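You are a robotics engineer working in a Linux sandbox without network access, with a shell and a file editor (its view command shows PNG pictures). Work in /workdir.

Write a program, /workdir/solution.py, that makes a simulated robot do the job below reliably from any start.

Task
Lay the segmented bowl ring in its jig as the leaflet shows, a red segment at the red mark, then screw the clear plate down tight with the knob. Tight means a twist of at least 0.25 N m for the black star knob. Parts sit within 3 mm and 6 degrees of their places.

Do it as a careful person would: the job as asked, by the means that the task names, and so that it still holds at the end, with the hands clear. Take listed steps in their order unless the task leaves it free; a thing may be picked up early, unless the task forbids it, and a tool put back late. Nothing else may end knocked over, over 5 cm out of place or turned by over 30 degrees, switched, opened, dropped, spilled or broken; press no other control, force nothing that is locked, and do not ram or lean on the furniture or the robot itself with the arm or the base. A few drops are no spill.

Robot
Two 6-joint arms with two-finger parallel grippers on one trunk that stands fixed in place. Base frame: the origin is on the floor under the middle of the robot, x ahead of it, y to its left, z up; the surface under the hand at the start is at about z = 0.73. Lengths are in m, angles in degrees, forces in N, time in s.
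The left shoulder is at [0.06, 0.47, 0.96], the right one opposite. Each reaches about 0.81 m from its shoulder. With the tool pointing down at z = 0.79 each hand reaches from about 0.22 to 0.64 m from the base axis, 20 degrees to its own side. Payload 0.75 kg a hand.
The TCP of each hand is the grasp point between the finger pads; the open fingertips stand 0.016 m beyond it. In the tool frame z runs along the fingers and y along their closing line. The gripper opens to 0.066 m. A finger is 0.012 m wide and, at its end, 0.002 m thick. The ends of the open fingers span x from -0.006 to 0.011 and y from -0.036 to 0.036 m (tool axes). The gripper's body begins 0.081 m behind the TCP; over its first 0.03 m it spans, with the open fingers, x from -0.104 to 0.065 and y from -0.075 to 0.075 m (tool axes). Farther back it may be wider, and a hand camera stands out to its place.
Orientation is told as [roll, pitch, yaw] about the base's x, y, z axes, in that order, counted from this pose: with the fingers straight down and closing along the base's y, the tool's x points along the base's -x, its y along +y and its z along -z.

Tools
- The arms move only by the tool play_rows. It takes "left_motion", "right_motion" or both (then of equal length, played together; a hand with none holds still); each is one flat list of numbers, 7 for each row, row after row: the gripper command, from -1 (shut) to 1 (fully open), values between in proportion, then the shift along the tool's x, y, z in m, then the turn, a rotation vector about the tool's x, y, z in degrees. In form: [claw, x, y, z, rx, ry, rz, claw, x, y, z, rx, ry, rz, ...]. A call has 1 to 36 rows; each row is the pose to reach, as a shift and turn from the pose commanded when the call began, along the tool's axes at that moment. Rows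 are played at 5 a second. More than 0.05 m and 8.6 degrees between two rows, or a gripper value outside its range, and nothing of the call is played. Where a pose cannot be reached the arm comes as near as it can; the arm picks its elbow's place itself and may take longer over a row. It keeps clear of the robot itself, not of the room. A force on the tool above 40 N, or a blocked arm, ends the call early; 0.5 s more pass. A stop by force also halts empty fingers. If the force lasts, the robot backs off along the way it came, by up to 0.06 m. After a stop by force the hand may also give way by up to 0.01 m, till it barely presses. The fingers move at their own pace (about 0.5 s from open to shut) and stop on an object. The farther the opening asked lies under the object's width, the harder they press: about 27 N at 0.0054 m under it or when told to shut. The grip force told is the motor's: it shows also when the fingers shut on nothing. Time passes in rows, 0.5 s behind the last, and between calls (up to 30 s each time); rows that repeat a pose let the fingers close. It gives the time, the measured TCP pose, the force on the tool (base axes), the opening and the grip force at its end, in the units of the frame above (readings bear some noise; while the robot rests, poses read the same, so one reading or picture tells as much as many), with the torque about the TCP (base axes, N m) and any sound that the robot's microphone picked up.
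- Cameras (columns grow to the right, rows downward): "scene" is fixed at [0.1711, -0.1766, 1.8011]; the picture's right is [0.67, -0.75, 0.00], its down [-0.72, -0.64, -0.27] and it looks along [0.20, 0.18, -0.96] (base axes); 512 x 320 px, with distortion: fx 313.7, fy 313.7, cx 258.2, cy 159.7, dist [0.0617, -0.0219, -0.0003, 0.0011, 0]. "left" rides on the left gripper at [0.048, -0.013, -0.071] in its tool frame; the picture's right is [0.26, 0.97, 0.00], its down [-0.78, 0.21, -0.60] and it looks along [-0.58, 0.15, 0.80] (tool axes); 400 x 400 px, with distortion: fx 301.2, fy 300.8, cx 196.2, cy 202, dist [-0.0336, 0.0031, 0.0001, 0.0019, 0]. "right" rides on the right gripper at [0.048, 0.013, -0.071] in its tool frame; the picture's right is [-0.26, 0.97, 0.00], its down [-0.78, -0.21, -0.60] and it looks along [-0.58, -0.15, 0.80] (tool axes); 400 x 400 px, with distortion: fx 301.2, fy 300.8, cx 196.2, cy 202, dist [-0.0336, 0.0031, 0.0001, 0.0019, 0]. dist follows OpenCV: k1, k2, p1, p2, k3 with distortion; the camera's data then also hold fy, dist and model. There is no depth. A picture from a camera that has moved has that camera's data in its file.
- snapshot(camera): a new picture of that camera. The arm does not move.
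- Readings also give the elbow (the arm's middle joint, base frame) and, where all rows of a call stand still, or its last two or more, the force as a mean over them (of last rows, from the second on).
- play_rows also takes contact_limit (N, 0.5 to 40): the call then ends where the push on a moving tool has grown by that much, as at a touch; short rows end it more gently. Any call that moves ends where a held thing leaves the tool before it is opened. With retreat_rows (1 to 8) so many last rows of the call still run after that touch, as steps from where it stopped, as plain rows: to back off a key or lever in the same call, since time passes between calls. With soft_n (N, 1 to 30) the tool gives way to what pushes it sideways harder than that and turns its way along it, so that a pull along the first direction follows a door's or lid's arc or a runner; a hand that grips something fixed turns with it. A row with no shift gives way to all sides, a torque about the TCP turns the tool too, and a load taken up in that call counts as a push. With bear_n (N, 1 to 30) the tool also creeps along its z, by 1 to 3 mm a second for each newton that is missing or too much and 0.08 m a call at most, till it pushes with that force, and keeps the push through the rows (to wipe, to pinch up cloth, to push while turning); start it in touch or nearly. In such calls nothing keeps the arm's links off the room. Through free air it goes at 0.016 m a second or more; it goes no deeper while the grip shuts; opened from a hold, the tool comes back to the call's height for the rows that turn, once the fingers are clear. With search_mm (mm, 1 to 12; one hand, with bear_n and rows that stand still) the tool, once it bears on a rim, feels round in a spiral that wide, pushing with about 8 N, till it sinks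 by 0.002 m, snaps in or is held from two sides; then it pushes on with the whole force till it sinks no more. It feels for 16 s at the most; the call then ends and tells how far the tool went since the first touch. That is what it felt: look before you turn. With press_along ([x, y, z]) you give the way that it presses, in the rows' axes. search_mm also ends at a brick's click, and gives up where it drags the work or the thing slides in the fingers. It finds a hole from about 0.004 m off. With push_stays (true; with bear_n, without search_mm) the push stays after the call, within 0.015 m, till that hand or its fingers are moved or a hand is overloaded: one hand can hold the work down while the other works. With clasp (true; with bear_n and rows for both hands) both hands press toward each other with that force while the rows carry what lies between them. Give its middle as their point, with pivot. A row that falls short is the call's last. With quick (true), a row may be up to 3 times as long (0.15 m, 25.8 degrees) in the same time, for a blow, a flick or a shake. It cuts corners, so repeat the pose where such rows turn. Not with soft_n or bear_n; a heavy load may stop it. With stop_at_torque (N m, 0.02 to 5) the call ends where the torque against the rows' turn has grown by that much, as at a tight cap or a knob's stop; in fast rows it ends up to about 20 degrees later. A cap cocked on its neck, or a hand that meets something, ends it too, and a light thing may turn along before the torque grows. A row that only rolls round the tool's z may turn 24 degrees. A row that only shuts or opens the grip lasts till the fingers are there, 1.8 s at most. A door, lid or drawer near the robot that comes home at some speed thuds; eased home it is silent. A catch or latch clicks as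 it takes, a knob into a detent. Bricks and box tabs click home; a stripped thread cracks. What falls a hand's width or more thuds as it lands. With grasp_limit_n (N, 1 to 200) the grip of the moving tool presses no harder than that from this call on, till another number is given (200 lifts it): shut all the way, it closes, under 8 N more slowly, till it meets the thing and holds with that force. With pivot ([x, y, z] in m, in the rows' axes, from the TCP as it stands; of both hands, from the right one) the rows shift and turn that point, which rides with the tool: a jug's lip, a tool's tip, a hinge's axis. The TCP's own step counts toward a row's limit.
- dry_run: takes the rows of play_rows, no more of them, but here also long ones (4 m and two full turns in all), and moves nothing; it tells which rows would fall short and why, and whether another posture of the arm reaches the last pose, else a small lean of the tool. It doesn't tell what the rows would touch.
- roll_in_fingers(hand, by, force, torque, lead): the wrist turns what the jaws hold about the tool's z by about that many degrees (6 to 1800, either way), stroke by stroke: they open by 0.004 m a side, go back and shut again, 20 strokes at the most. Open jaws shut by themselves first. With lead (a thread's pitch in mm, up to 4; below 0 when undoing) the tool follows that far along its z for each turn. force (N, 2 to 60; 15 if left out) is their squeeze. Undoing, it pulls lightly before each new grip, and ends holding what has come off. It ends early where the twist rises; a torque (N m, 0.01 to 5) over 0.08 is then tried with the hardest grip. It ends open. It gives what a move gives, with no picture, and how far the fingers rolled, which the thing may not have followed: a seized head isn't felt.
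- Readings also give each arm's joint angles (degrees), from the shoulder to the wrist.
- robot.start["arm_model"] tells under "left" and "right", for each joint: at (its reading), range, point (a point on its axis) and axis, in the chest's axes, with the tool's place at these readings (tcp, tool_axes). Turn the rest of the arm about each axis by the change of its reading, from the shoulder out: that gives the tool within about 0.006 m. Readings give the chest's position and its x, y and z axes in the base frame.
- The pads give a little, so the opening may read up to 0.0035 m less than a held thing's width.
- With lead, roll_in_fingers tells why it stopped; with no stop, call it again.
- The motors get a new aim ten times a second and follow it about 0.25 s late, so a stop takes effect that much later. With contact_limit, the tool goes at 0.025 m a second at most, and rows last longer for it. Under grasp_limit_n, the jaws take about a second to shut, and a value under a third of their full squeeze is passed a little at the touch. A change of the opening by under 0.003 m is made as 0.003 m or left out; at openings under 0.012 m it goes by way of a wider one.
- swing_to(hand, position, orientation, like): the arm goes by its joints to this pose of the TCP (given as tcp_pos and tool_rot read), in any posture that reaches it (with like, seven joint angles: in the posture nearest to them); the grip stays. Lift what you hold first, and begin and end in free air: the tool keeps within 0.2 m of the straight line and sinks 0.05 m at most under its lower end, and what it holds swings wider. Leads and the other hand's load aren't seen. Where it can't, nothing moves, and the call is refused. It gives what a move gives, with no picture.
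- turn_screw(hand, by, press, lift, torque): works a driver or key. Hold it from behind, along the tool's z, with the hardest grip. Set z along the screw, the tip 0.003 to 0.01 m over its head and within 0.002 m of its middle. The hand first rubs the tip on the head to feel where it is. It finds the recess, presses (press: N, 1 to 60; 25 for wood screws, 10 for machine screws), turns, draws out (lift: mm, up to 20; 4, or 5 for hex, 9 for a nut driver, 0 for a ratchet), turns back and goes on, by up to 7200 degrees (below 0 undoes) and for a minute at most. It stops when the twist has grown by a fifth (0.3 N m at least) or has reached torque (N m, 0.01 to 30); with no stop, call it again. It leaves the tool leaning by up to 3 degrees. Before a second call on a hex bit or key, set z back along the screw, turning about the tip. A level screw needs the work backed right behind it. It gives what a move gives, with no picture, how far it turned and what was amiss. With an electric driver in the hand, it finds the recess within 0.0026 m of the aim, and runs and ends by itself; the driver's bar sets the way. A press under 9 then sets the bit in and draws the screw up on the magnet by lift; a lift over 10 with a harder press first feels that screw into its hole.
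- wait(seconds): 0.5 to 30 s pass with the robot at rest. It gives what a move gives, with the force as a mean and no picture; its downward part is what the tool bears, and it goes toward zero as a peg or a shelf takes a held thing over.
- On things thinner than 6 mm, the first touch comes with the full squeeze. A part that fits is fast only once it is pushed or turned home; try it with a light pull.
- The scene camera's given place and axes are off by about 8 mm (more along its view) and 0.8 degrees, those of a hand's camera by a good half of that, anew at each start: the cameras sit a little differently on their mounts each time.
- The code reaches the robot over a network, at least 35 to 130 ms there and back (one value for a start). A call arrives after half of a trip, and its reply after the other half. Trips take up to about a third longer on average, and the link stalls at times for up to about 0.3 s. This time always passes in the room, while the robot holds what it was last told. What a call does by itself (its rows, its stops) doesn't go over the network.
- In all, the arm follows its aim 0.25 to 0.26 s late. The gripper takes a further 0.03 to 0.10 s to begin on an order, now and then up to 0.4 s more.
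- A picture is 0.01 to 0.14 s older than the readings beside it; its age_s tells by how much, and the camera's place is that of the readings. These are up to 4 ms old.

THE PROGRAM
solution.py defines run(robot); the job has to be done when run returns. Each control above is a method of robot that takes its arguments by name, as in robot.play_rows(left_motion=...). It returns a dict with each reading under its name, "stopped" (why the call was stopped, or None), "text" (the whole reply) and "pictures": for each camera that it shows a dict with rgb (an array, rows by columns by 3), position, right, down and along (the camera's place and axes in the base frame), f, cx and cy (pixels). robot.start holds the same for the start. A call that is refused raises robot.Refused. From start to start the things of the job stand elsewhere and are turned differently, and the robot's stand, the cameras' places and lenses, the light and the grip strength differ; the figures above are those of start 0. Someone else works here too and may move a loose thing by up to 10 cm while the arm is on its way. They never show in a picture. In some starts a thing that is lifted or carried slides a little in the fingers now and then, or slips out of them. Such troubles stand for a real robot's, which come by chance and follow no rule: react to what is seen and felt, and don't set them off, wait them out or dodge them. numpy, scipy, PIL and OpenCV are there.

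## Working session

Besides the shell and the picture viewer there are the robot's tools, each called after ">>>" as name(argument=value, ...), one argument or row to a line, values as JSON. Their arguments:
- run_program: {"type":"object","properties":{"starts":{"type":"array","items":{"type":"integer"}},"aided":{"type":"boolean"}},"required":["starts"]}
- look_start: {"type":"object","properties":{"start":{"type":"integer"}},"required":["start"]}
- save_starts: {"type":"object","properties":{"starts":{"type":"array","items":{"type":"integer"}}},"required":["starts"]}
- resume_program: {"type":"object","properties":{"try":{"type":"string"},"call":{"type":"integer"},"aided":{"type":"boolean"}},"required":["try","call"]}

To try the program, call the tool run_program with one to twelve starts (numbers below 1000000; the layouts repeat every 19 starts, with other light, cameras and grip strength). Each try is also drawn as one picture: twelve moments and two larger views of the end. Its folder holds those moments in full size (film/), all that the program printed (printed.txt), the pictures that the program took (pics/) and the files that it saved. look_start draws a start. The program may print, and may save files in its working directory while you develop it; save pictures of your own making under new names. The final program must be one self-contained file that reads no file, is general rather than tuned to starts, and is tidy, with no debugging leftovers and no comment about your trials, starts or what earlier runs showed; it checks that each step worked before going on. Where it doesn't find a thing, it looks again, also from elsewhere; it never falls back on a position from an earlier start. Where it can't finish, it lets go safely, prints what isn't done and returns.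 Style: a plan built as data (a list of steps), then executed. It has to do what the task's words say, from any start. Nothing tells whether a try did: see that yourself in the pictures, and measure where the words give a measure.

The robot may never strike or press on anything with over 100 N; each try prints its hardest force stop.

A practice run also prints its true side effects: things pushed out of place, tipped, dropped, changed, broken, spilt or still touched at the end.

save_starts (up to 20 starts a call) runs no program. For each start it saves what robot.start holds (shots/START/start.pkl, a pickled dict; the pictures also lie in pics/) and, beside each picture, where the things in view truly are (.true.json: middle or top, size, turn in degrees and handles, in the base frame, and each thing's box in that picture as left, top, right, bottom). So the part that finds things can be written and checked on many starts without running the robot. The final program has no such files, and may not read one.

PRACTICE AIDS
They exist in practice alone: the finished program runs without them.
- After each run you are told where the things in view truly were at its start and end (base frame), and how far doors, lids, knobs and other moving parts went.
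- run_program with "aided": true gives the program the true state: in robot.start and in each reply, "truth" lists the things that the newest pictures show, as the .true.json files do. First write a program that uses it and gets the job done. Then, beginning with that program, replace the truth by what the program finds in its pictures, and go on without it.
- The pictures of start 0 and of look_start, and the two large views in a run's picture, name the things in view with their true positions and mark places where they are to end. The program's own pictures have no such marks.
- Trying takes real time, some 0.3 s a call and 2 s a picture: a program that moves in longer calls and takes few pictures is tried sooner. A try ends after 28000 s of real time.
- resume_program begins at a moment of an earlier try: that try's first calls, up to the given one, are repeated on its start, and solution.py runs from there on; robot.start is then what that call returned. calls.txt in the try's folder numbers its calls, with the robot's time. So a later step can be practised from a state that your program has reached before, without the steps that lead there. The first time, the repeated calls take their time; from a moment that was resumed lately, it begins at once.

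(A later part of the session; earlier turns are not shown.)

```bash
cd /workdir && cat src/50_*.py src/60_*.py
```

```text
# ---------------------------------------------------------------- the arms

def cloud(corners, pitch):
    """Points spread along all lines between the corners of a body."""
    lines = corners[np.array(list(combinations(range(len(corners)), 2)))]
    points = along(lines, int(np.ptp(corners, axis=0).max() / pitch) + 2, 0)[0]
    return points[np.unique(np.round(points / (pitch / 2)), axis=0, return_index=True)[1]]


FINGER_POINTS = np.r_[FINGER, cloud(FINGER, 5 * MM), KNUCKLE]
BODY_POINTS = np.concatenate([cloud(block(*spans).corners, 14 * MM) for spans in [
    ((-30, 30), (-78, 78), (-115, -78)), ((25, 72), (-35, 35), (-110, -60)),
    ((-112, -30), (-30, 30), (-135, -93)), ((-45, 45), (-45, 45), (-240, -115))]])
WIDE_OPEN, SHUT = 66 * MM, 0.0
HEADROOM, TRUNK_FRONT, TRUNK_TOP = 0.46, 0.18, 0.849


@cache
def hand_points(opening):
    return np.concatenate([*both_fingers(FINGER_POINTS, opening), BODY_POINTS])


HAND_HULL = hand_points(WIDE_OPEN)[::3]


def rates(function, q):
    """How the pose that function gives changes with each joint."""
    here = function(q)
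    return np.stack([gap(function(q + step), here) / 1e-5 for step in np.eye(6) * 1e-5], axis=1)


class Arm:
    """One arm with its gripper and camera.

    Friction leaves each joint short of its command, by an amount that depends on the way it last
    moved. The arm learns these lags as it goes and adds them to its commands.
    """
    ONSET = np.array([0.15, 0.05, 0.5, 1, 1, 1]) * DEG
    LEARNING = np.array([0.3, 0.6, 0.25, 0.15, 0.15, 0.15])
    ROLL_FRICTION = 0.07

    def __init__(self, robot, side, bench):
        self.robot, self.side, self.bench = robot, side, bench
        self.read(robot.start)
        self.command, self.in_step, self.jaws = self.q, False, WIDE_OPEN
        self.lag = np.array([[0.14, 3.0, 0.7, 0.3, 0.25, 0.3], [-0.17, 0.3, -0.05, -0.3, -0.3, -0.3]]) * DEG
        self.thing, self.in_hand, self.bench_hue = None, None, None
        mount = inverse(read_tool(side, robot.start)) @ camera_pose(robot.start["pictures"][side])
        self.cal = Calibration(side, mount, shift(0.45, 0, BENCH_Z))

    @property
    def tool(self):
        return self.cal.tool(self.q)

    @property
    def twist(self):
        """The torque about the vertical that resists a clockwise turn of the hand."""
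        return self.reply[self.side + "_wrist_torque"][2] - self.ROLL_FRICTION

    def read(self, reply):
        """Take in a reply. The joint angles are refined by the tool's pose, which is told with more digits."""
        q = np.delete(reply[self.side + "_joint angles"], 2) * DEG * JOINT_SENSE[self.side]
        weight = 1 / np.r_[[0.05 * DEG] * 3, [0.1 * MM] * 3]
        slopes = rates(lambda q: forward(self.side, q), q) * weight[:, None]
        pull = slopes.T @ (weight * gap(read_tool(self.side, reply), forward(self.side, q)))
        self.q = q + np.linalg.solve(slopes.T @ slopes + np.eye(6) / (0.1 * DEG) ** 2, pull)
        self.opening, self.reply = reply[self.side + "_grip_width"], reply

    def look(self):
        picture = self.robot.snapshot(camera=self.side)["pictures"][self.side]
        view = View(picture, self.tool @ self.cal.mount, self.bench_hue)
        view.cover_fingers(self.tool, self.opening, 4 if self.cal.sightings else 20)
        return view

    def points(self):
        """Points on the hand and on what it holds, in the tool's frame."""
        load = [carry(self.in_hand, cloud(solid.corners, 10 * MM)) for solid in self.thing.model.shape] if self.thing else []
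        return np.concatenate([hand_points(round(max(self.opening, self.jaws), 3)), *load])

    def reaches(self, tool, spare=0):
        """Whether the joints allow this pose, with the hand under the shelf and off the robot's body."""
        if not within_limits(self.cal.joints(tool), spare) or carry(tool, [0, 0, -HAND])[2] > HEADROOM:
            return False
        points = carry(self.cal.jig @ tool, HAND_HULL)
        on_trunk = (points[:, 0] < TRUNK_FRONT) & (points[:, 2] < TRUNK_TOP)
        return not (on_trunk | (np.linalg.norm((points - SHOULDERS[self.side])[:, :2], axis=1) < 0.11)).any()

    def wrist_reach(self, q):
        return np.linalg.norm((carry(forward(self.side, q), [0, 0, -HAND]) - SHOULDERS[self.side])[:2])

    def lag_scale(self, q):
        """The shoulder's lag grows with the load on it."""
        return np.array([1, max(self.wrist_reach(q), 0.3) / 0.55, 1, 1, 1, 1])

    def swing(self, q):
        """Go to q by the joints; this also brings the robot's command in step with ours."""
        tool = forward(self.side, q)
        self.read(self.robot.swing_to(
            hand=self.side, position=tool[:3, 3].tolist(),
            orientation=Rotation.from_matrix((tool @ DOWN)[:3, :3]).as_euler("xyz", degrees=True).tolist(),
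            like=np.insert(q * JOINT_SENSE[self.side] / DEG, 2, 0).tolist()))
        self.command, self.in_step = q, True

    def play(self, commands, **options):
        """Play joint commands as rows."""
        queue, last = [], self.command
        for command in commands:
            step = abs(gap(forward(self.side, command), forward(self.side, last)))
            count = int(max(np.linalg.norm(step[:3]) / (7.5 * DEG), np.linalg.norm(step[3:]) / 0.043)) + 1
            queue += list(np.linspace(last, command, count + 1)[1:])
            last = command
        while queue:
            batch, queue = queue[:36], queue[36:]
            origin = inverse(forward(self.side, self.command))
            steps = [gap(origin @ forward(self.side, command), np.eye(4)) for command in batch]
            rows = [[2 * self.jaws / WIDE_OPEN - 1, *step[3:], *step[:3] / DEG] for step in steps]
            self.read(self.robot.play_rows(**{self.side + "_motion": np.ravel(rows).tolist()}, **options))
            self.command = batch[-1]
            stop = self.reply["stopped"] or next((key for key in self.reply if "out of reach" in key or "would meet" in key), None)
            if stop:
                self.command, self.in_step = self.q - self.lag.mean(axis=0) * self.lag_scale(self.q), False
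                raise Stopped(f"the {self.side} arm stopped: {stop}")

    def follow(self, path, free=True, **options):
        """Lead the joints along path. Unless the way is free, nothing is learnt from where they end."""
        commands, at, way = [], self.q, np.zeros(6)
        for q in path:
            way, at = np.clip(way + (q - at) / self.ONSET, -1, 1), q
            shares = np.array([1 - way, 1 + way]) / 2
            commands.append(q - (shares * self.lag).sum(axis=0) * self.lag_scale(q))
        self.play(commands + commands[-1:], **options)
        if free and self.in_step:
            surprise = np.clip((self.q - at) / self.lag_scale(at), -DEG, DEG)
            self.lag += self.LEARNING * surprise * shares / (shares ** 2).sum(axis=0)

    def move(self, target, **options):
        """Go straight to target."""
        start = self.tool
        step = gap(target, start)
        count = int(max(np.linalg.norm(step[3:]) / (12 * MM), np.linalg.norm(step[:3]) / (4 * DEG))) + 1
        path = [self.cal.joints(nudged(start, step * share)) for share in np.linspace(0, 1, count + 1)[1:]]
        self.follow([np.clip(q, JOINT_LOW - SPARE, JOINT_HIGH + SPARE) for q in path], **options)

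    def offset_joints(self, q, offset):
        """Joint angles that shift the fingertips by offset from where q has them, with the wrist as in q."""
        def tip(q):
            return self.cal.tool(q) @ shift(*FINGERTIP)

        goal, q = tip(q)[:3, 3] + offset, q.copy()
        for _ in range(3):
            q[:3] += np.linalg.solve(rates(tip, q)[3:, :3], goal - tip(q)[:3, 3])
        return np.clip(q, JOINT_LOW - SPARE, JOINT_HIGH + SPARE)

    def glide(self, target, *offsets, **options):
        """Go through offsets from target. The wrist, whose play is the worst, keeps the angles it has at target."""
        final, path = self.cal.joints(target), [self.q]
        if not within_limits(final, SPARE):
            raise Trouble(f"the {self.side} arm does not reach its aim")
        for offset in offsets:
            q = self.offset_joints(final, offset)
            count = int(np.linalg.norm(gap(self.cal.tool(q), self.cal.tool(path[-1]))[3:]) / (6 * MM)) + 1
            path += list(np.linspace(path[-1], q, count + 1)[1:])
        self.follow(path[1:], **options)

    def rise(self, height):
        """Go straight up, out of touch with things."""
        self.follow([self.offset_joints(self.q, UP * share * height) for share in (0.1, 0.25, 0.5, 0.75, 1)])

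    def travel(self, goal):
        """Go to the joint angles goal, lifting the arm over whatever is in the way."""
        clearance, points = self.bench.terrain(14 * MM, floor=HUB_TOP), self.points()
        margin = 12 * MM if len(self.cal.sightings) > 3 else 60 * MM
        if not self.in_step:
            self.swing(self.command)
        way = gap(self.cal.tool(goal), self.tool)
        count = int(max(abs(goal - self.q).max() / (5.5 * DEG), np.linalg.norm(way[3:]) / 0.025)) + 2
        path = self.q + (goal - self.q) * (0.5 - 0.5 * np.cos(np.linspace(0, np.pi, count + 2)))[:, None]
        lifts = np.zeros(len(path))
        for k, q in enumerate(path):
            while lifts[k] < 40 * DEG and clearance(carry(self.cal.tool(q - [0, lifts[k], 0, 0, 0, 0]), points)) < margin:
                lifts[k] += 0.5 * DEG
        path[:, 1] -= maximum_filter1d(lifts, 3)
        self.follow([*path, goal])

    def grip(self, opening):
        self.jaws = opening
        self.play([self.command] * 3)

    def park(self):
        goal = backward(self.side, shift(0.28, SHOULDERS[self.side][1], 0.99) @ DOWN)
        if abs(goal - self.q).max() > 8 * DEG:
            self.travel(goal) if self.in_step or self.cal.sightings else self.swing(goal)

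    def vantages(self, point, distance):
        """Joint angles from which the camera looks at point, each with how far it is from a close, steep view."""
        sight = unit(self.cal.mount[:3, :3] @ [0, -0.1, 1])
        clearance, points = self.bench.terrain(14 * MM), self.points()
        for yaw, lean, farther in product(np.arange(0, 360, 12) * DEG, np.arange(-18, 43, 12) * DEG, (1, 1.35)):
            attitude = turn(2, yaw) @ turn(1, lean) @ DOWN
            tool = shift(*point) @ attitude @ shift(*(-distance * farther * sight - self.cal.mount[:3, 3]))
            if self.reaches(tool) and clearance(carry(tool, points)) > 25 * MM:
                yield self.cal.joints(tool), np.arccos(-carry(attitude, sight)[2]) + farther - 1


# ---------------------------------------------------------------- choosing grasps

REGRASP_COST = 3.0


@dataclass(eq=False)
class Grasp:
    """The tool's pose in a thing's frame, the thing's width there, and how wide the fingers come."""
    tool: np.ndarray
    width: float
    opening: float
    cost: float

    @property
    def stance(self):
        """What stays the same when the grasp is turned about the vertical."""
        return *self.tool[2].round(4), self.opening


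def lean_cost(lean):
    """The tool leans toward the side away from its camera when lean is positive; that keeps the view."""
    return (lean / (25 * DEG if lean > 0 else 15 * DEG)) ** 2


def leaning(lean, depth, ahead=0.0):
    """The tool's pose with its fingertips' lower corner at the height depth, closing along y."""
    return shift(-ahead, 0, depth + 5 * MM * abs(np.sin(lean))) @ turn(1, lean) @ DOWN @ shift(*-FINGERTIP)


def segment_grasps(depth, opening, cost):
    """Across the parallel faces, with the tool leaning along them."""
    return [Grasp(turn(2, yaw) @ leaning(lean, depth, 8 * MM * lean / (40 * DEG)), SEG_WIDTH - MM, opening, cost + lean_cost(lean))
            for yaw, lean in product((0, np.pi), np.arange(-25, 41, 5) * DEG)]


def end_grasps(depth, cost):
    """Across a segment's slanted ends; good enough to move it to a better place."""
    return [Grasp(turn(2, yaw) @ leaning(lean, depth), 34.5 * MM, 48 * MM, cost + lean_cost(lean))
            for yaw, lean in product((np.pi / 2, -np.pi / 2), np.arange(-25, 36, 5) * DEG)]


def round_grasps(depth, step, opening, cost):
    """Across the plate's hub or the knob's head."""
    return [Grasp(turn(2, np.pi / 2 + yaw) @ leaning(lean, depth), 37 * MM, opening, cost + 3 * lean_cost(lean))
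            for yaw, lean in product(np.arange(0, 360, step) * DEG, np.arange(-20, 36, 5) * DEG)]


LAYING_GRASPS = segment_grasps(-2 * MM, 40 * MM, 0) + segment_grasps(-2 * MM, 33 * MM, 0.8)
GRASPS = {UPRIGHT: LAYING_GRASPS + segment_grasps(5.6 * MM, 33 * MM, 3) + end_grasps(-3 * MM, 4) + end_grasps(5.6 * MM, 7),
          FLAT_PLATE: round_grasps(7.5 * MM, 20, 56 * MM, 0),
          STANDING_KNOB: round_grasps(11 * MM, 36, 56 * MM, 0) + round_grasps(16.6 * MM, 36, 48 * MM, 3)}


def aligned(frame, like, period):
    """The frame of a thing that repeats every period, turned to be nearest to like."""
    angle = heading(like) - heading(frame)
    return frame @ turn(2, angle - wrap(angle, period)) if period < np.pi else frame


def can_grasp(arm, frame, grasp, clearance):
    tool = frame @ grasp.tool
    return arm.reaches(tool) and clearance(carry(tool, hand_points(grasp.opening))) > 1.2 * MM


def can_take(arm, thing, grasp, clearance):
    """As can_grasp, but not in a way that has failed twice on this thing."""
    alike = [arm is other and np.linalg.norm(gap(grasp.tool, tried.tool)[:3]) < 12 * DEG for other, tried in thing.failures]
    return grasp in GRASPS[thing.model] and sum(alike) < 2 and can_grasp(arm, thing.frame, grasp, clearance)


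def direct_pick(bench, things, wanted, dearest):
    """The cheapest (arm, thing, grasp) that takes one of things in one of the wanted ways, or None."""
    clearances = {thing: bench.terrain(2 * MM, thing) for thing in things}
    return next(((arm, thing, grasp) for (cost, arm, grasp), thing in product(wanted, things)
                 if cost <= dearest and can_take(arm, thing, grasp, clearances[thing])), None)


def staging(bench, things, arms, wanted, dearest):
    """(arm, thing, grasp, frame) that sets one of things down where it can be taken in a wanted way, or None."""
    ways = list({(arm, grasp.stance): (arm, grasp) for cost, arm, grasp in wanted if cost <= dearest}.values())
    yaws, plans = np.arange(0, 360, 18) * DEG, []
    for thing in things:
        near, wide = bench.terrain(2 * MM, thing), bench.terrain(10 * MM, thing)
        takes = sorted(((arm, grasp) for arm, grasp in product(arms, GRASPS[thing.model])
                        if can_take(arm, thing, grasp, near)), key=lambda take: take[1].cost)
        for spot in bench.free_spots(thing.place, thing.model.radius, thing) if takes else []:
            frames = {yaw: shift(*spot, 0) @ turn(2, yaw) @ thing.model.rest for yaw in yaws}
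            good = [yaw for yaw in yaws if any(
                all(can_grasp(arm, frames[yaw] @ slack, grasp, wide) for slack in SLACK) for arm, grasp in ways)]
            good = [yaw for yaw in yaws if any(abs(wrap(yaw - other, thing.model.period)) < DEG for other in good)]
            plan = next(((arm, thing, grasp, frames[yaw]) for (arm, grasp), yaw in product(takes, good)
                         if can_grasp(arm, frames[yaw], grasp, wide)), None)
            if plan:
                plans.append((plan[2].cost + 3 * np.linalg.norm(spot - thing.place[:2]), plan))
                break
    return min(plans, key=lambda plan: plan[0])[1] if plans else None


def set_aside(bench, arm):
    """A free place near the hand where it can stand the thing that it holds."""
    model, clearance = arm.thing.model, bench.terrain(10 * MM)
    grasp = Grasp(inverse(arm.in_hand), arm.opening, round(arm.opening + 14 * MM, 3), 0)
    yaws = sorted(np.arange(-180, 180, 20) * DEG, key=abs) + heading(arm.tool @ arm.in_hand @ inverse(model.rest))
    for spot, yaw in product(bench.free_spots(arm.tool[:3, 3], model.radius), yaws):
        frame = shift(*spot, 0) @ turn(2, yaw) @ model.rest
        if can_grasp(arm, frame, grasp, clearance):
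            return frame
    raise Trouble(f"there is no place to put the {arm.thing.kind} part down")


SLACK = [np.eye(4), shift(5 * MM, 5 * MM, 0) @ turn(2, 5 * DEG), shift(-5 * MM, -5 * MM, 0) @ turn(2, -5 * DEG),
         shift(5 * MM, -5 * MM, 0), shift(-5 * MM, 5 * MM, 0)]


def seat(slot, tilt, skew):
    """Pose of a segment in its slot, tilted toward the stud about its inner bottom edge and skewed along the ring."""
    edge = shift(0, SEG_WIDTH / 2, -SEG_HEIGHT / 2)
    return (slot_pose(slot) @ edge @ shift(0, -4 * MM * np.tan(tilt), 0) @ turn(0, -tilt) @ inverse(edge)
            @ turn(1, skew))


def entry_offset(slot, tilt):
    """How far outward a segment comes down; one that goes between two others is then wedged inward."""
    return -slot_pose(slot)[:3, 1] * (6 * MM + 13 * MM * np.tan(tilt)) * (slot % 2)


def seating(arm, tool, slot, clearance, skews=(0,), spare=0):
    """(tilt, tool pose) that comes nearest to laying a segment flat with the tool so placed on it, or None."""
    points = hand_points(SEG_WIDTH + 11 * MM)
    points = points[points[:, 2] < -8 * MM]
    for tilt, skew in sorted(product(np.arange(0, 23, 2) * DEG, skews), key=lambda way: way[0] + 3 * abs(way[1])):
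        target = seat(slot, tilt, skew) @ tool
        if (arm.reaches(target, spare) and arm.reaches(shift(*entry_offset(slot, tilt) / 2) @ target, spare)
                and clearance(carry(target, points)) > 1.5 * MM):
            return tilt, target
    return None


def ways_to_lay(bench, arms, slot):
    """(cost, arm, grasp) for each way to bring a segment into a slot, the cheapest first."""
    ways, clearance = [], bench.terrain(4 * MM)
    for arm, grasp in product(arms, LAYING_GRASPS):
        found = seating(arm, grasp.tool, slot, clearance)
        if found:
            tilt, target = found
            stretch = max(arm.cal.joints(target)[1] - 62 * DEG, 0) / (8 * DEG)
            ways.append((grasp.cost * (1.5 if slot % 2 else 1) + tilt / (2.5 * DEG) + stretch, arm, grasp))
    return sorted(ways, key=lambda way: way[0])


def on_stud(height, yaw):
    return shift(0, 0, height) @ turn(2, yaw)


def sweep(arm, tool, height, spare):
    """The longest clockwise run of headings through which an arm can turn a thing on the stud."""
    yaws = np.arange(0, -720, -4) * DEG
    reached = np.tile([arm.reaches(on_stud(height, yaw) @ tool, spare) for yaw in yaws[:90]], 2)
    run = max((list(run) for fine, run in groupby(range(180), reached.__getitem__) if fine), key=len, default=[])
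    surplus = max(len(run) - 55, 0) // 2
    return yaws[run[surplus:len(run) - surplus]]


def ways_to_centre(arms, model, height):
    """(cost, arm, grasp) for each way to bring the plate or the knob onto the stud, the cheapest first."""
    stances = {grasp.stance: grasp.tool for grasp in GRASPS[model]}
    fine = {(arm, stance) for arm, stance in product(arms, stances) if len(sweep(arm, stances[stance], height, -SPARE)) > 8}
    ways = [(grasp.cost, arm, grasp) for arm, grasp in product(arms, GRASPS[model]) if (arm, grasp.stance) in fine]
    return sorted(ways, key=lambda way: way[0])


def way_to_screw(arms):
    """(arm, tool's pose on the knob, headings of a stroke): long strokes with little lean."""
    ways = []
    for arm, lean in product(arms, np.arange(-35, 36, 5) * DEG):
        tool = leaning(lean, 11 * MM, FINGERTIP[0])
        yaws = sweep(arm, tool, KNOB_END, -SPARE)
        if len(yaws) > 8:
            ways.append((np.ptp(yaws) - 5 * abs(lean), arm, tool, yaws))
    if not ways:
        raise Trouble("no arm can turn the knob")
    return max(ways, key=lambda way: way[0])[1:]
```

```bash
cd /workdir && cat src/70_*.py
```

```text
# ---------------------------------------------------------------- the job

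LOOKOUTS = [(-0.13, 0.09), (-0.11, 0.33), (0.08, 0.29), (-0.02, 0.2), (0.0, 0.45), (0.2, 0.33), (-0.2, 0.0)]


class Job:
    def __init__(self, robot):
        self.bench = Bench()
        self.arms = [Arm(robot, side, self.bench) for side in ("right", "left")]

    def other(self, arm):
        return self.arms[arm is self.arms[0]]

    def look_at(self, arm, point, distance, choose=None):
        """A picture of point from the steepest vantage that is near at hand, or None if there is none."""
        def plain(q, slant):
            return slant + 0.1 * abs(q - arm.q).max()

        vantages = list(arm.vantages(np.r_[point, 0][:3], distance))
        if not vantages:
            return None
        self.other(arm).park()
        arm.travel(min(vantages, key=lambda vantage: (choose or plain)(*vantage))[0])
        return arm.look()

    def find_jig(self):
        """Find the jig roughly: from where the hands are, else from a row of other places."""
        places = [None] + [(x, y) for x in (0, -0.12) for y in (0, -0.18, 0.18)]
        for place, arm in product(places, self.arms):
            view = arm.look() if place is None else self.look_at(arm, place, 0.3)
            if view:
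                frame, score, marked = spot_jig(view, (0, 0), 0.36, 0)
                fit = fit_body(view, jig_edges, frame, spread(4 * DEG, 20 * MM), (12, 8, 6, 4, 3, 2))
                if score > 0.4 and marked and fit.hits > 120 and fit.share > 0.7:
                    jig = arm.cal.jig @ frame
                    for each in self.arms:
                        each.cal = Calibration(each.side, each.cal.told_mount, jig)
                    return
        raise Trouble("the jig was not found")

    def calibrate(self, side):
        """Look at the jig from varied postures till the arm's errors are known."""
        arm, tried = self.arms[side == "left"], []

        def novel(q, slant):
            apart = min((np.linalg.norm((q - old) * [2, 1, 1, 1.5, 1.5, 0.5]) for old in tried), default=0)
            return 0.5 * slant + 3 * max(slant - 40 * DEG, 0) - apart

        for distance in (0.28, 0.22, 0.26, 0.2) * 3:
            view = self.look_at(arm, (0, 0, RIM_TOP), distance, novel)
            if view is None:
                continue
            tried.append(arm.q)
            in_tool = View(view.picture, arm.cal.told_mount)
            fingers = fit_body(in_tool, finger_edges(arm.opening), arm.cal.told_mount @ inverse(arm.cal.mount),
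                               spread(0.5 * DEG, 5 * MM), (30, 20, 10, 5, 3, 2))
            if fingers.share > 0.7:
                arm.cal.add_fingers(fingers)
            guess, _, marked = spot_jig(view, (0, 0), 0.16, 0)
            guess = guess if marked else shift(*guess[:3, 3])
            fit = fit_body(view, jig_edges, guess, spread(4 * DEG, 20 * MM), (12, 8, 6, 4, 3, 2))
            if fit.hits > 120 and fit.share > 0.7 and abs(heading(fit.frame)) < 14 * DEG:
                arm.cal.add_sighting(arm.q, fit, view.frame)
                arm.cal.solve()
            if len(arm.cal.sightings) >= 7:
                return
        if len(arm.cal.sightings) < 4:
            raise Trouble(f"the {arm.side} arm could not be calibrated")

    def inspect(self, arm, point, distance=0.3, models=(UPRIGHT, FLAT_PLATE, STANDING_KNOB)):
        view = self.look_at(arm, point, distance)
        if view:
            if arm.bench_hue is None:
                arm.bench_hue = view.bench_hue = bench_hue(view)
            self.bench.mark_bare(view)
            self.bench.take_stock(view, point, 0.22, models)

    def survey(self, side):
        for x, y in LOOKOUTS[:3]:
            self.inspect(self.arms[side == "left"], (x, y if side == "left" else -y))

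    def search(self, kind):
        """Loose parts of a kind; if none is known, look over the bench till one shows."""
        points = [(x, y * side) for x, y in LOOKOUTS for side in (-1, 1)]
        for distance, point in product((0.3, 0.22), points):
            if self.bench.loose(kind):
                break
            self.inspect(self.nearest_arm(point), point, distance)
        if not self.bench.loose(kind):
            raise Trouble(f"no loose {kind} part was found")
        return self.bench.loose(kind)

    def nearest_arm(self, point):
        return min(self.arms, key=lambda arm: np.linalg.norm(carry(arm.cal.jig, np.r_[point, 0][:3]) - SHOULDERS[arm.side]))

    # ------------------------------------------------------------ taking and letting go

    def pick(self, arm, thing, grasp):
        """Take a loose thing and lift it."""
        thing.failures.append((arm, grasp))
        self.other(arm).park()
        arm.jaws = WIDE_OPEN
        arm.travel(arm.offset_joints(arm.cal.joints(thing.frame @ grasp.tool), UP * 45 * MM))
        view, believed = arm.look(), thing.frame
        if thing not in self.bench.take_stock(view, thing.place, 0.13, [thing.model]):
            self.bench.things = [other for other in self.bench.things if other is not thing]
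            self.inspect(arm, thing.place[:2])
            raise Trouble(f"the {thing.kind} part was not where it had been")
        thing.frame = aligned(thing.frame, believed, thing.model.period)
        target = thing.frame @ grasp.tool
        if np.linalg.norm(thing.place - believed[:3, 3]) > 12 * MM or not arm.reaches(target, SPARE / 2):
            raise Trouble(f"the {thing.kind} part lies otherwise than it seemed")
        arm.jaws = grasp.opening
        arm.glide(target, UP * 30 * MM)
        arm.glide(target, UP * 19 * MM)
        arm.glide(target, UP * 0, free=False)
        if arm.tool[2, 3] - target[2, 3] > 4.5 * MM:
            raise Trouble(f"the fingers did not get down beside the {thing.kind} part")
        arm.grip(SHUT)
        centred = grasp.tool.copy()
        centred[:3, 3] += centred[:3, :3] @ (carry(inverse(target), arm.tool[:3, 3]) * [1, 0, 1])
        arm.thing, arm.in_hand, thing.state = thing, inverse(centred), "held"
        if abs(arm.opening - grasp.width) > 3.5 * MM:
            self.let_go(arm, grasp.opening, "loose")
            raise Trouble(f"the {thing.kind} part did not come between the fingers as it should")
        arm.rise(32 * MM)
        self.check_hold(arm, arm.look())
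        thing.failures.clear()

    def check_hold(self, arm, view):
        """Measure how the held thing lies between the fingers. Tells whether it could be made out."""
        if arm.opening < 12 * MM:
            raise Trouble(f"the {arm.thing.kind} part slipped out")
        in_tool = View(view.picture, arm.cal.mount)
        fingers = [Solid(corners) for corners in both_fingers(FINGER, arm.opening + MM)]
        down = np.r_[0, 0, 0, -arm.tool[2, :3]] * [1, 1, 1, 1, 0, 1]
        prior = spread((0.6 * DEG, 1.2 * DEG, 0.6 * DEG), (1.2 * MM, 0.5 * MM, MM)) + np.outer(down, down) * (2 * MM) ** 2
        best = None
        for slid, looseness in [(0, 1), (3 * MM, 2), (6 * MM, 4), (0, 16)]:
            fit = fit_body(in_tool, arm.thing.model.edges_of, nudged(arm.in_hand, down * slid), prior * looseness,
                           (11, 8, 6, 6), fingers)
            best = fit if best is None or fit.share > best.share + 0.15 else best
            if best.share > 0.7:
                break
        if best.share > 0.5:
            arm.in_hand = best.frame
        return best.share > 0.5

    def let_go(self, arm, opening, state):
        thing = arm.thing
        thing.frame, thing.state = arm.tool @ arm.in_hand, state
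        arm.thing = None
        arm.grip(opening)
        arm.rise(38 * MM)

    def put_down(self, arm, frame):
        """Stand the held thing on the bench at frame."""
        thing, opening = arm.thing, min(arm.opening + 14 * MM, WIDE_OPEN)
        arm.travel(arm.offset_joints(arm.cal.joints(frame @ inverse(arm.in_hand)), UP * 38 * MM))
        self.check_hold(arm, arm.look())
        arm.glide(frame @ inverse(arm.in_hand), UP * 10 * MM)
        arm.glide(frame @ inverse(arm.in_hand), UP * -MM, free=False)
        self.let_go(arm, opening, "loose")
        thing.frame = frame

    def fetch(self, kind, wanted):
        """Get a part of a kind into a hand by one of the wanted (cost, arm, grasp); returns that arm.

        Where no part lies so that it can be taken that way, one is first set down so that it can.
        """
        if not wanted:
            raise Trouble(f"no arm reaches the place of the {kind} part")
        cheapest = wanted[0][0]
        for _ in range(3):
            things = self.search(kind)
            plan = (direct_pick(self.bench, things, wanted, cheapest + REGRASP_COST)
                    or staging(self.bench, things, self.arms, wanted, cheapest + 0.7)
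                    or direct_pick(self.bench, things, wanted, np.inf)
                    or staging(self.bench, things, self.arms, wanted, cheapest + REGRASP_COST + 0.1)
                    or staging(self.bench, things, self.arms, wanted, np.inf))
            if plan is None:
                raise Trouble(f"no {kind} part can be grasped")
            arm, thing, grasp, *stopover = plan
            self.pick(arm, thing, grasp)
            if not stopover:
                return arm
            self.put_down(arm, *stopover)
        raise Trouble(f"the {kind} part could not be brought within reach")

    def sight_jig(self, arm, view):
        """Where the jig shows in a close picture; the arm's calibration learns from it too."""
        blockers = [STUD, *self.bench.blockers()]
        if arm.thing:
            blockers += [solid.at(arm.tool @ arm.in_hand) for solid in arm.thing.model.shape[-1:]]
        fit = fit_body(view, jig_edges, np.eye(4), spread(0.5 * DEG, 2 * MM), (7, 5, 3, 2), blockers)
        if fit.hits > 40 and fit.share > 0.6:
            arm.cal.add_sighting(arm.q, fit, view.frame)
            arm.cal.solve()
            view.frame = arm.tool @ arm.cal.mount
            fit = fit_body(view, jig_edges, np.eye(4), spread(0.12 * DEG, 0.6 * MM), (3, 2), blockers)
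            return fit.frame
        return np.eye(4)

    # ------------------------------------------------------------ the ring

    def lay(self, colour, slot):
        """Put a segment of that colour into its slot."""
        arm = self.fetch(colour, ways_to_lay(self.bench, self.arms, slot))
        thing = arm.thing
        if not any(self.insert(arm, slot) for _ in range(3)):
            raise Trouble(f"the {colour} segment does not go into its slot")
        self.let_go(arm, SEG_WIDTH + 11 * MM, "fitted")
        arm.grip(55 * MM)
        view = arm.look()
        thing.frame = slot_pose(slot)
        jig = self.sight_jig(arm, view)
        fit = fit_body(view, segment_edges, jig @ slot_pose(slot), spread(2 * DEG, 2 * MM), (12, 8, 5, 3, 3), self.bench.blockers(thing))
        debug("   seated", fit.hits, round(fit.share, 2), gap(inverse(jig @ slot_pose(slot)) @ fit.frame, np.eye(4)) / np.r_[[DEG] * 3, [MM] * 3])

    def insert(self, arm, slot):
        """Lower the held segment into its slot. Tells whether it got to the bottom."""
        def approach():
            found = seating(arm, inverse(arm.in_hand), slot, clearance, np.arange(-4, 5, 2) * DEG, SPARE / 2)
            if found is None:
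                raise Trouble(f"the {arm.thing.kind} segment cannot be laid as it is held")
            return *found, entry_offset(slot, found[0])

        outward, sideways, clearance = -slot_pose(slot)[:3, 1], slot_pose(slot)[:3, 0], self.bench.terrain(2 * MM)
        tilt, target, entry = approach()
        arm.travel(arm.offset_joints(arm.cal.joints(target), entry + UP * 34 * MM))
        view = arm.look()
        if not self.check_hold(arm, view):
            raise Trouble(f"the {arm.thing.kind} segment cannot be made out between the fingers")
        jig = self.sight_jig(arm, view)
        tilt, target, entry = approach()
        target = jig @ target
        arm.glide(target, entry + UP * 26 * MM)
        arm.glide(target, entry + UP * 9 * MM, free=not slot % 2)
        wedged = outward * max(SEG_HEIGHT * np.sin(tilt) - 2.3 * MM, 0) * (slot % 2)
        if slot % 2:
            arm.glide(target, wedged + UP * 8 * MM, free=False)
        arm.glide(target, wedged, UP * -MM, free=False)
        debug(f"slot {slot} {arm.side} tilt {tilt / DEG:.0f} left", gap(arm.tool, target)[3:] / MM)
        for size in (1.5 * MM, 3 * MM):
            if arm.tool[2, 3] - target[2, 3] > 2.8 * MM:
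                arm.glide(target, *(way * size - UP * MM for way in (-outward, sideways, outward, -sideways, -outward, 0)), free=False)
                debug("  wiggled", gap(arm.tool, target)[3:] / MM)
        down = arm.tool[2, 3] - target[2, 3] < 2.8 * MM
        if not down:
            arm.rise(30 * MM)
        return down

    # ------------------------------------------------------------ the clamp

    def onto_stud(self, arm, depth, end, share):
        """Set the held thing level on the stud, that deep, from where it is to go down to the height end.

        Its heading lies that share of the way along the arm's sweep. Returns the rest of the sweep.
        """
        thing, yaws = arm.thing, sweep(arm, inverse(arm.in_hand), end, 0)
        if len(yaws) < 4:
            raise Trouble(f"the {thing.kind} cannot be brought to the stud as it is held")
        yaws = yaws[round(share * len(yaws)):]
        frame = on_stud(STUD_TOP - depth, yaws[0])
        arm.travel(arm.offset_joints(arm.cal.joints(frame @ inverse(arm.in_hand)), UP * (depth + 26 * MM)))
        for lift in (18 * MM, 11 * MM):
            arm.glide(frame @ inverse(arm.in_hand), UP * (depth + lift))
            view = arm.look()
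            if not self.check_hold(arm, view):
                raise Trouble(f"the {thing.kind} cannot be made out between the fingers")
            jig = self.sight_jig(arm, view)
        target = jig @ frame @ inverse(arm.in_hand)
        for lift in (7 * MM, 4 * MM):
            arm.glide(target, UP * (depth + lift))
        debug("over", gap(arm.tool, target)[3:] / MM - UP * depth / MM)
        for size in (0, 1.5 * MM, 3 * MM):
            circle = star(size, 0, 0, 8)[:8 if size else 0]
            arm.glide(target, *(circle - UP * 3 * MM), UP * -3 * MM, free=False)
            view = arm.look()
            self.check_hold(arm, view)
            miss = gap(inverse(self.sight_jig(arm, view)) @ arm.tool @ arm.in_hand, frame)[3:]
            debug("in", gap(arm.tool, target)[3:] / MM, miss / MM)
            if np.linalg.norm(miss[:2]) < 2.2 * MM and miss[2] < 0.62 * depth:
                thing.frame, thing.state, arm.thing = frame, "fitted", None
                return yaws
        raise Trouble(f"the {thing.kind} does not go onto the stud")

    def lay_plate(self):
        """Thread the plate on the stud and lower it. Where it sticks, letting go of it sets it straight."""
        arm = self.fetch("plate", ways_to_centre(self.arms, FLAT_PLATE, RING_TOP))
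        plate = arm.thing
        plate.frame = on_stud(RING_TOP, self.onto_stud(arm, 7 * MM, RING_TOP, 0.5)[0])
        for _ in range(4):
            arm.grip(SHUT)
            for lift in np.arange((arm.tool @ arm.in_hand)[2, 3] - RING_TOP - 6 * MM, -7 * MM, -6 * MM).clip(-MM):
                arm.move(raised(plate.frame, lift) @ inverse(arm.in_hand), free=False)
                debug("lower", round(lift / MM), gap(arm.tool @ arm.in_hand, raised(plate.frame, lift)) / np.r_[[DEG] * 3, [MM] * 3])
                if (arm.tool @ arm.in_hand)[2, 3] > RING_TOP + lift + 7 * MM:
                    break
            arm.grip(56 * MM)
            fit = fit_body(arm.look(), plate_edges, plate.frame, spread(0.3 * DEG, 2 * MM), (9, 6, 4))
            debug("plate", fit.share, fit.frame[:3, 3] / MM)
            if fit.share > 0.55 and abs(fit.frame[2, 3] - RING_TOP) < 3.5 * MM:
                return arm.rise(38 * MM)
        raise Trouble("the plate does not come down on the ring")

    def stroke(self, arm, knob, tool, yaws):
        """Turn the gripped knob through the headings, feeling the twist after each step. Tells whether it is tight."""
        yaw, twist = yaws[0], 0.0
        while yaw > yaws[-1] + DEG and twist < TIGHT:
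            far_up = knob.place[2] > KNOB_END + 2.5 * MM
            step = min((3 if twist > 0.12 else 30 if far_up else 10) * DEG, yaw - yaws[-1])
            between = np.linspace(yaw, yaw - step, int(step / (6 * DEG)) + 2)[1:]
            arm.follow([arm.cal.joints(on_stud(knob.place[2] - 2 * MM * far_up, angle) @ tool) for angle in between], free=False)
            yaw, twist = yaw - step, arm.twist
            knob.frame = on_stud(max(knob.place[2] - PITCH * step / (2 * np.pi), KNOB_END), 0)
            (print if twist >= TIGHT else debug)("twist %.2f at %.0f" % (twist, (yaws[0] - yaw) / DEG), (arm.tool @ inverse(tool))[:3, 3] / MM, round(knob.place[2] / MM, 1), arm.opening)
            if twist >= TIGHT and far_up:
                raise Trouble("the knob jams before it is down")
        return twist >= TIGHT

    def start_knob(self):
        """Set the knob on the stud and give it its first turn."""
        arm = self.fetch("knob", ways_to_centre(self.arms, STANDING_KNOB, KNOB_START))
        knob = arm.thing
        yaws = self.onto_stud(arm, STUD_TOP - KNOB_START, KNOB_START, 0.1)
        self.stroke(arm, knob, inverse(arm.in_hand), yaws[:-1])
        arm.grip(56 * MM)
        arm.rise(38 * MM)

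    def screw_down(self):
        """Turn the knob stroke by stroke till it is tight."""
        arm, tool, yaws = way_to_screw(self.arms)
        debug("screw", arm.side, np.arccos(-tool[2, 2]) / DEG, np.ptp(yaws) / DEG)
        knob = self.bench.fitted("knob")[0]
        self.other(arm).park()
        arm.jaws = 56 * MM
        target = on_stud(knob.place[2], yaws[0]) @ tool
        arm.travel(arm.offset_joints(arm.cal.joints(target), UP * 32 * MM))
        self.sight_jig(arm, arm.look())
        for lift in (18 * MM, 4 * MM, 0):
            arm.glide(target, UP * lift)
        for _ in range(int(10 * 2 * np.pi / np.ptp(yaws))):
            arm.grip(SHUT)
            if abs(arm.opening - 2 * KNOB_RADIUS) > 4 * MM:
                raise Trouble("the knob is not between the fingers")
            tight = self.stroke(arm, knob, tool, yaws)
            arm.grip(52 * MM)
            if tight:
                return arm.rise(35 * MM)
            arm.follow([arm.cal.joints(on_stud(knob.place[2], yaw) @ tool) for yaw in yaws[::2][::-1]], free=False)
        raise Trouble("the knob does not get tight")

    # ------------------------------------------------------------ getting out of trouble

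    def recover(self):
        """Lift the hands out of touch and empty them."""
        for arm in self.arms:
            if arm.jaws == SHUT:
                arm.grip(SHUT if arm.thing else min(arm.opening + 14 * MM, WIDE_OPEN))
            if arm.cal.sightings and carry(arm.tool, FINGERTIP)[2] < 0.09:
                arm.rise(40 * MM)
            if arm.thing:
                if arm.opening < 12 * MM:
                    print("LOST", arm.thing.kind)
                    self.bench.things.remove(arm.thing)
                    arm.thing = None
                    arm.grip(WIDE_OPEN)
                    self.look_at(arm, (0, 0), 0.25)
                else:
                    self.put_down(arm, set_aside(self.bench, arm))

    def withdraw(self):
        self.recover()
        for arm in self.arms:
            arm.park()

    def attempt(self, action, *arguments):
        """Carry out one step; after trouble, get clear and try it anew."""
        for count in range(TRIES):
            try:
                if count:
                    self.recover()
                return action(self, *arguments)
            except Trouble as trouble:
                print("Trying again:", trouble)
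        raise Trouble("too many tries failed")


TRIES = 6
PLAN = [
    ("find the jig", Job.find_jig),
    *[step for side in ("right", "left") for step in [(f"calibrate the {side} arm", Job.calibrate, side),
                                                      (f"survey the {side} half of the bench", Job.survey, side)]],
    *[(f"lay a {colour} segment in slot {slot}", Job.lay, colour, slot)
      for colour, slots in [("red", (0, 4, 8)), ("dark", (6, 2, 10)), ("pale", (7, 5, 9, 3, 11, 1))] for slot in slots],
    ("lay the plate on the ring", Job.lay_plate),
    ("start the knob on the stud", Job.start_knob),
    ("screw the knob down tight", Job.screw_down),
]


def run(robot):
    job = Job(robot)
    for index, (title, *step) in enumerate(PLAN):
        try:
            job.attempt(*step)
        except Trouble as trouble:
            print(f"Gave up ({trouble}). Not done:", "; ".join(title for title, *_ in PLAN[index:]))
            break
    try:
        job.attempt(Job.withdraw)
    except Trouble as trouble:
        print("The hands could not be withdrawn:", trouble)
```

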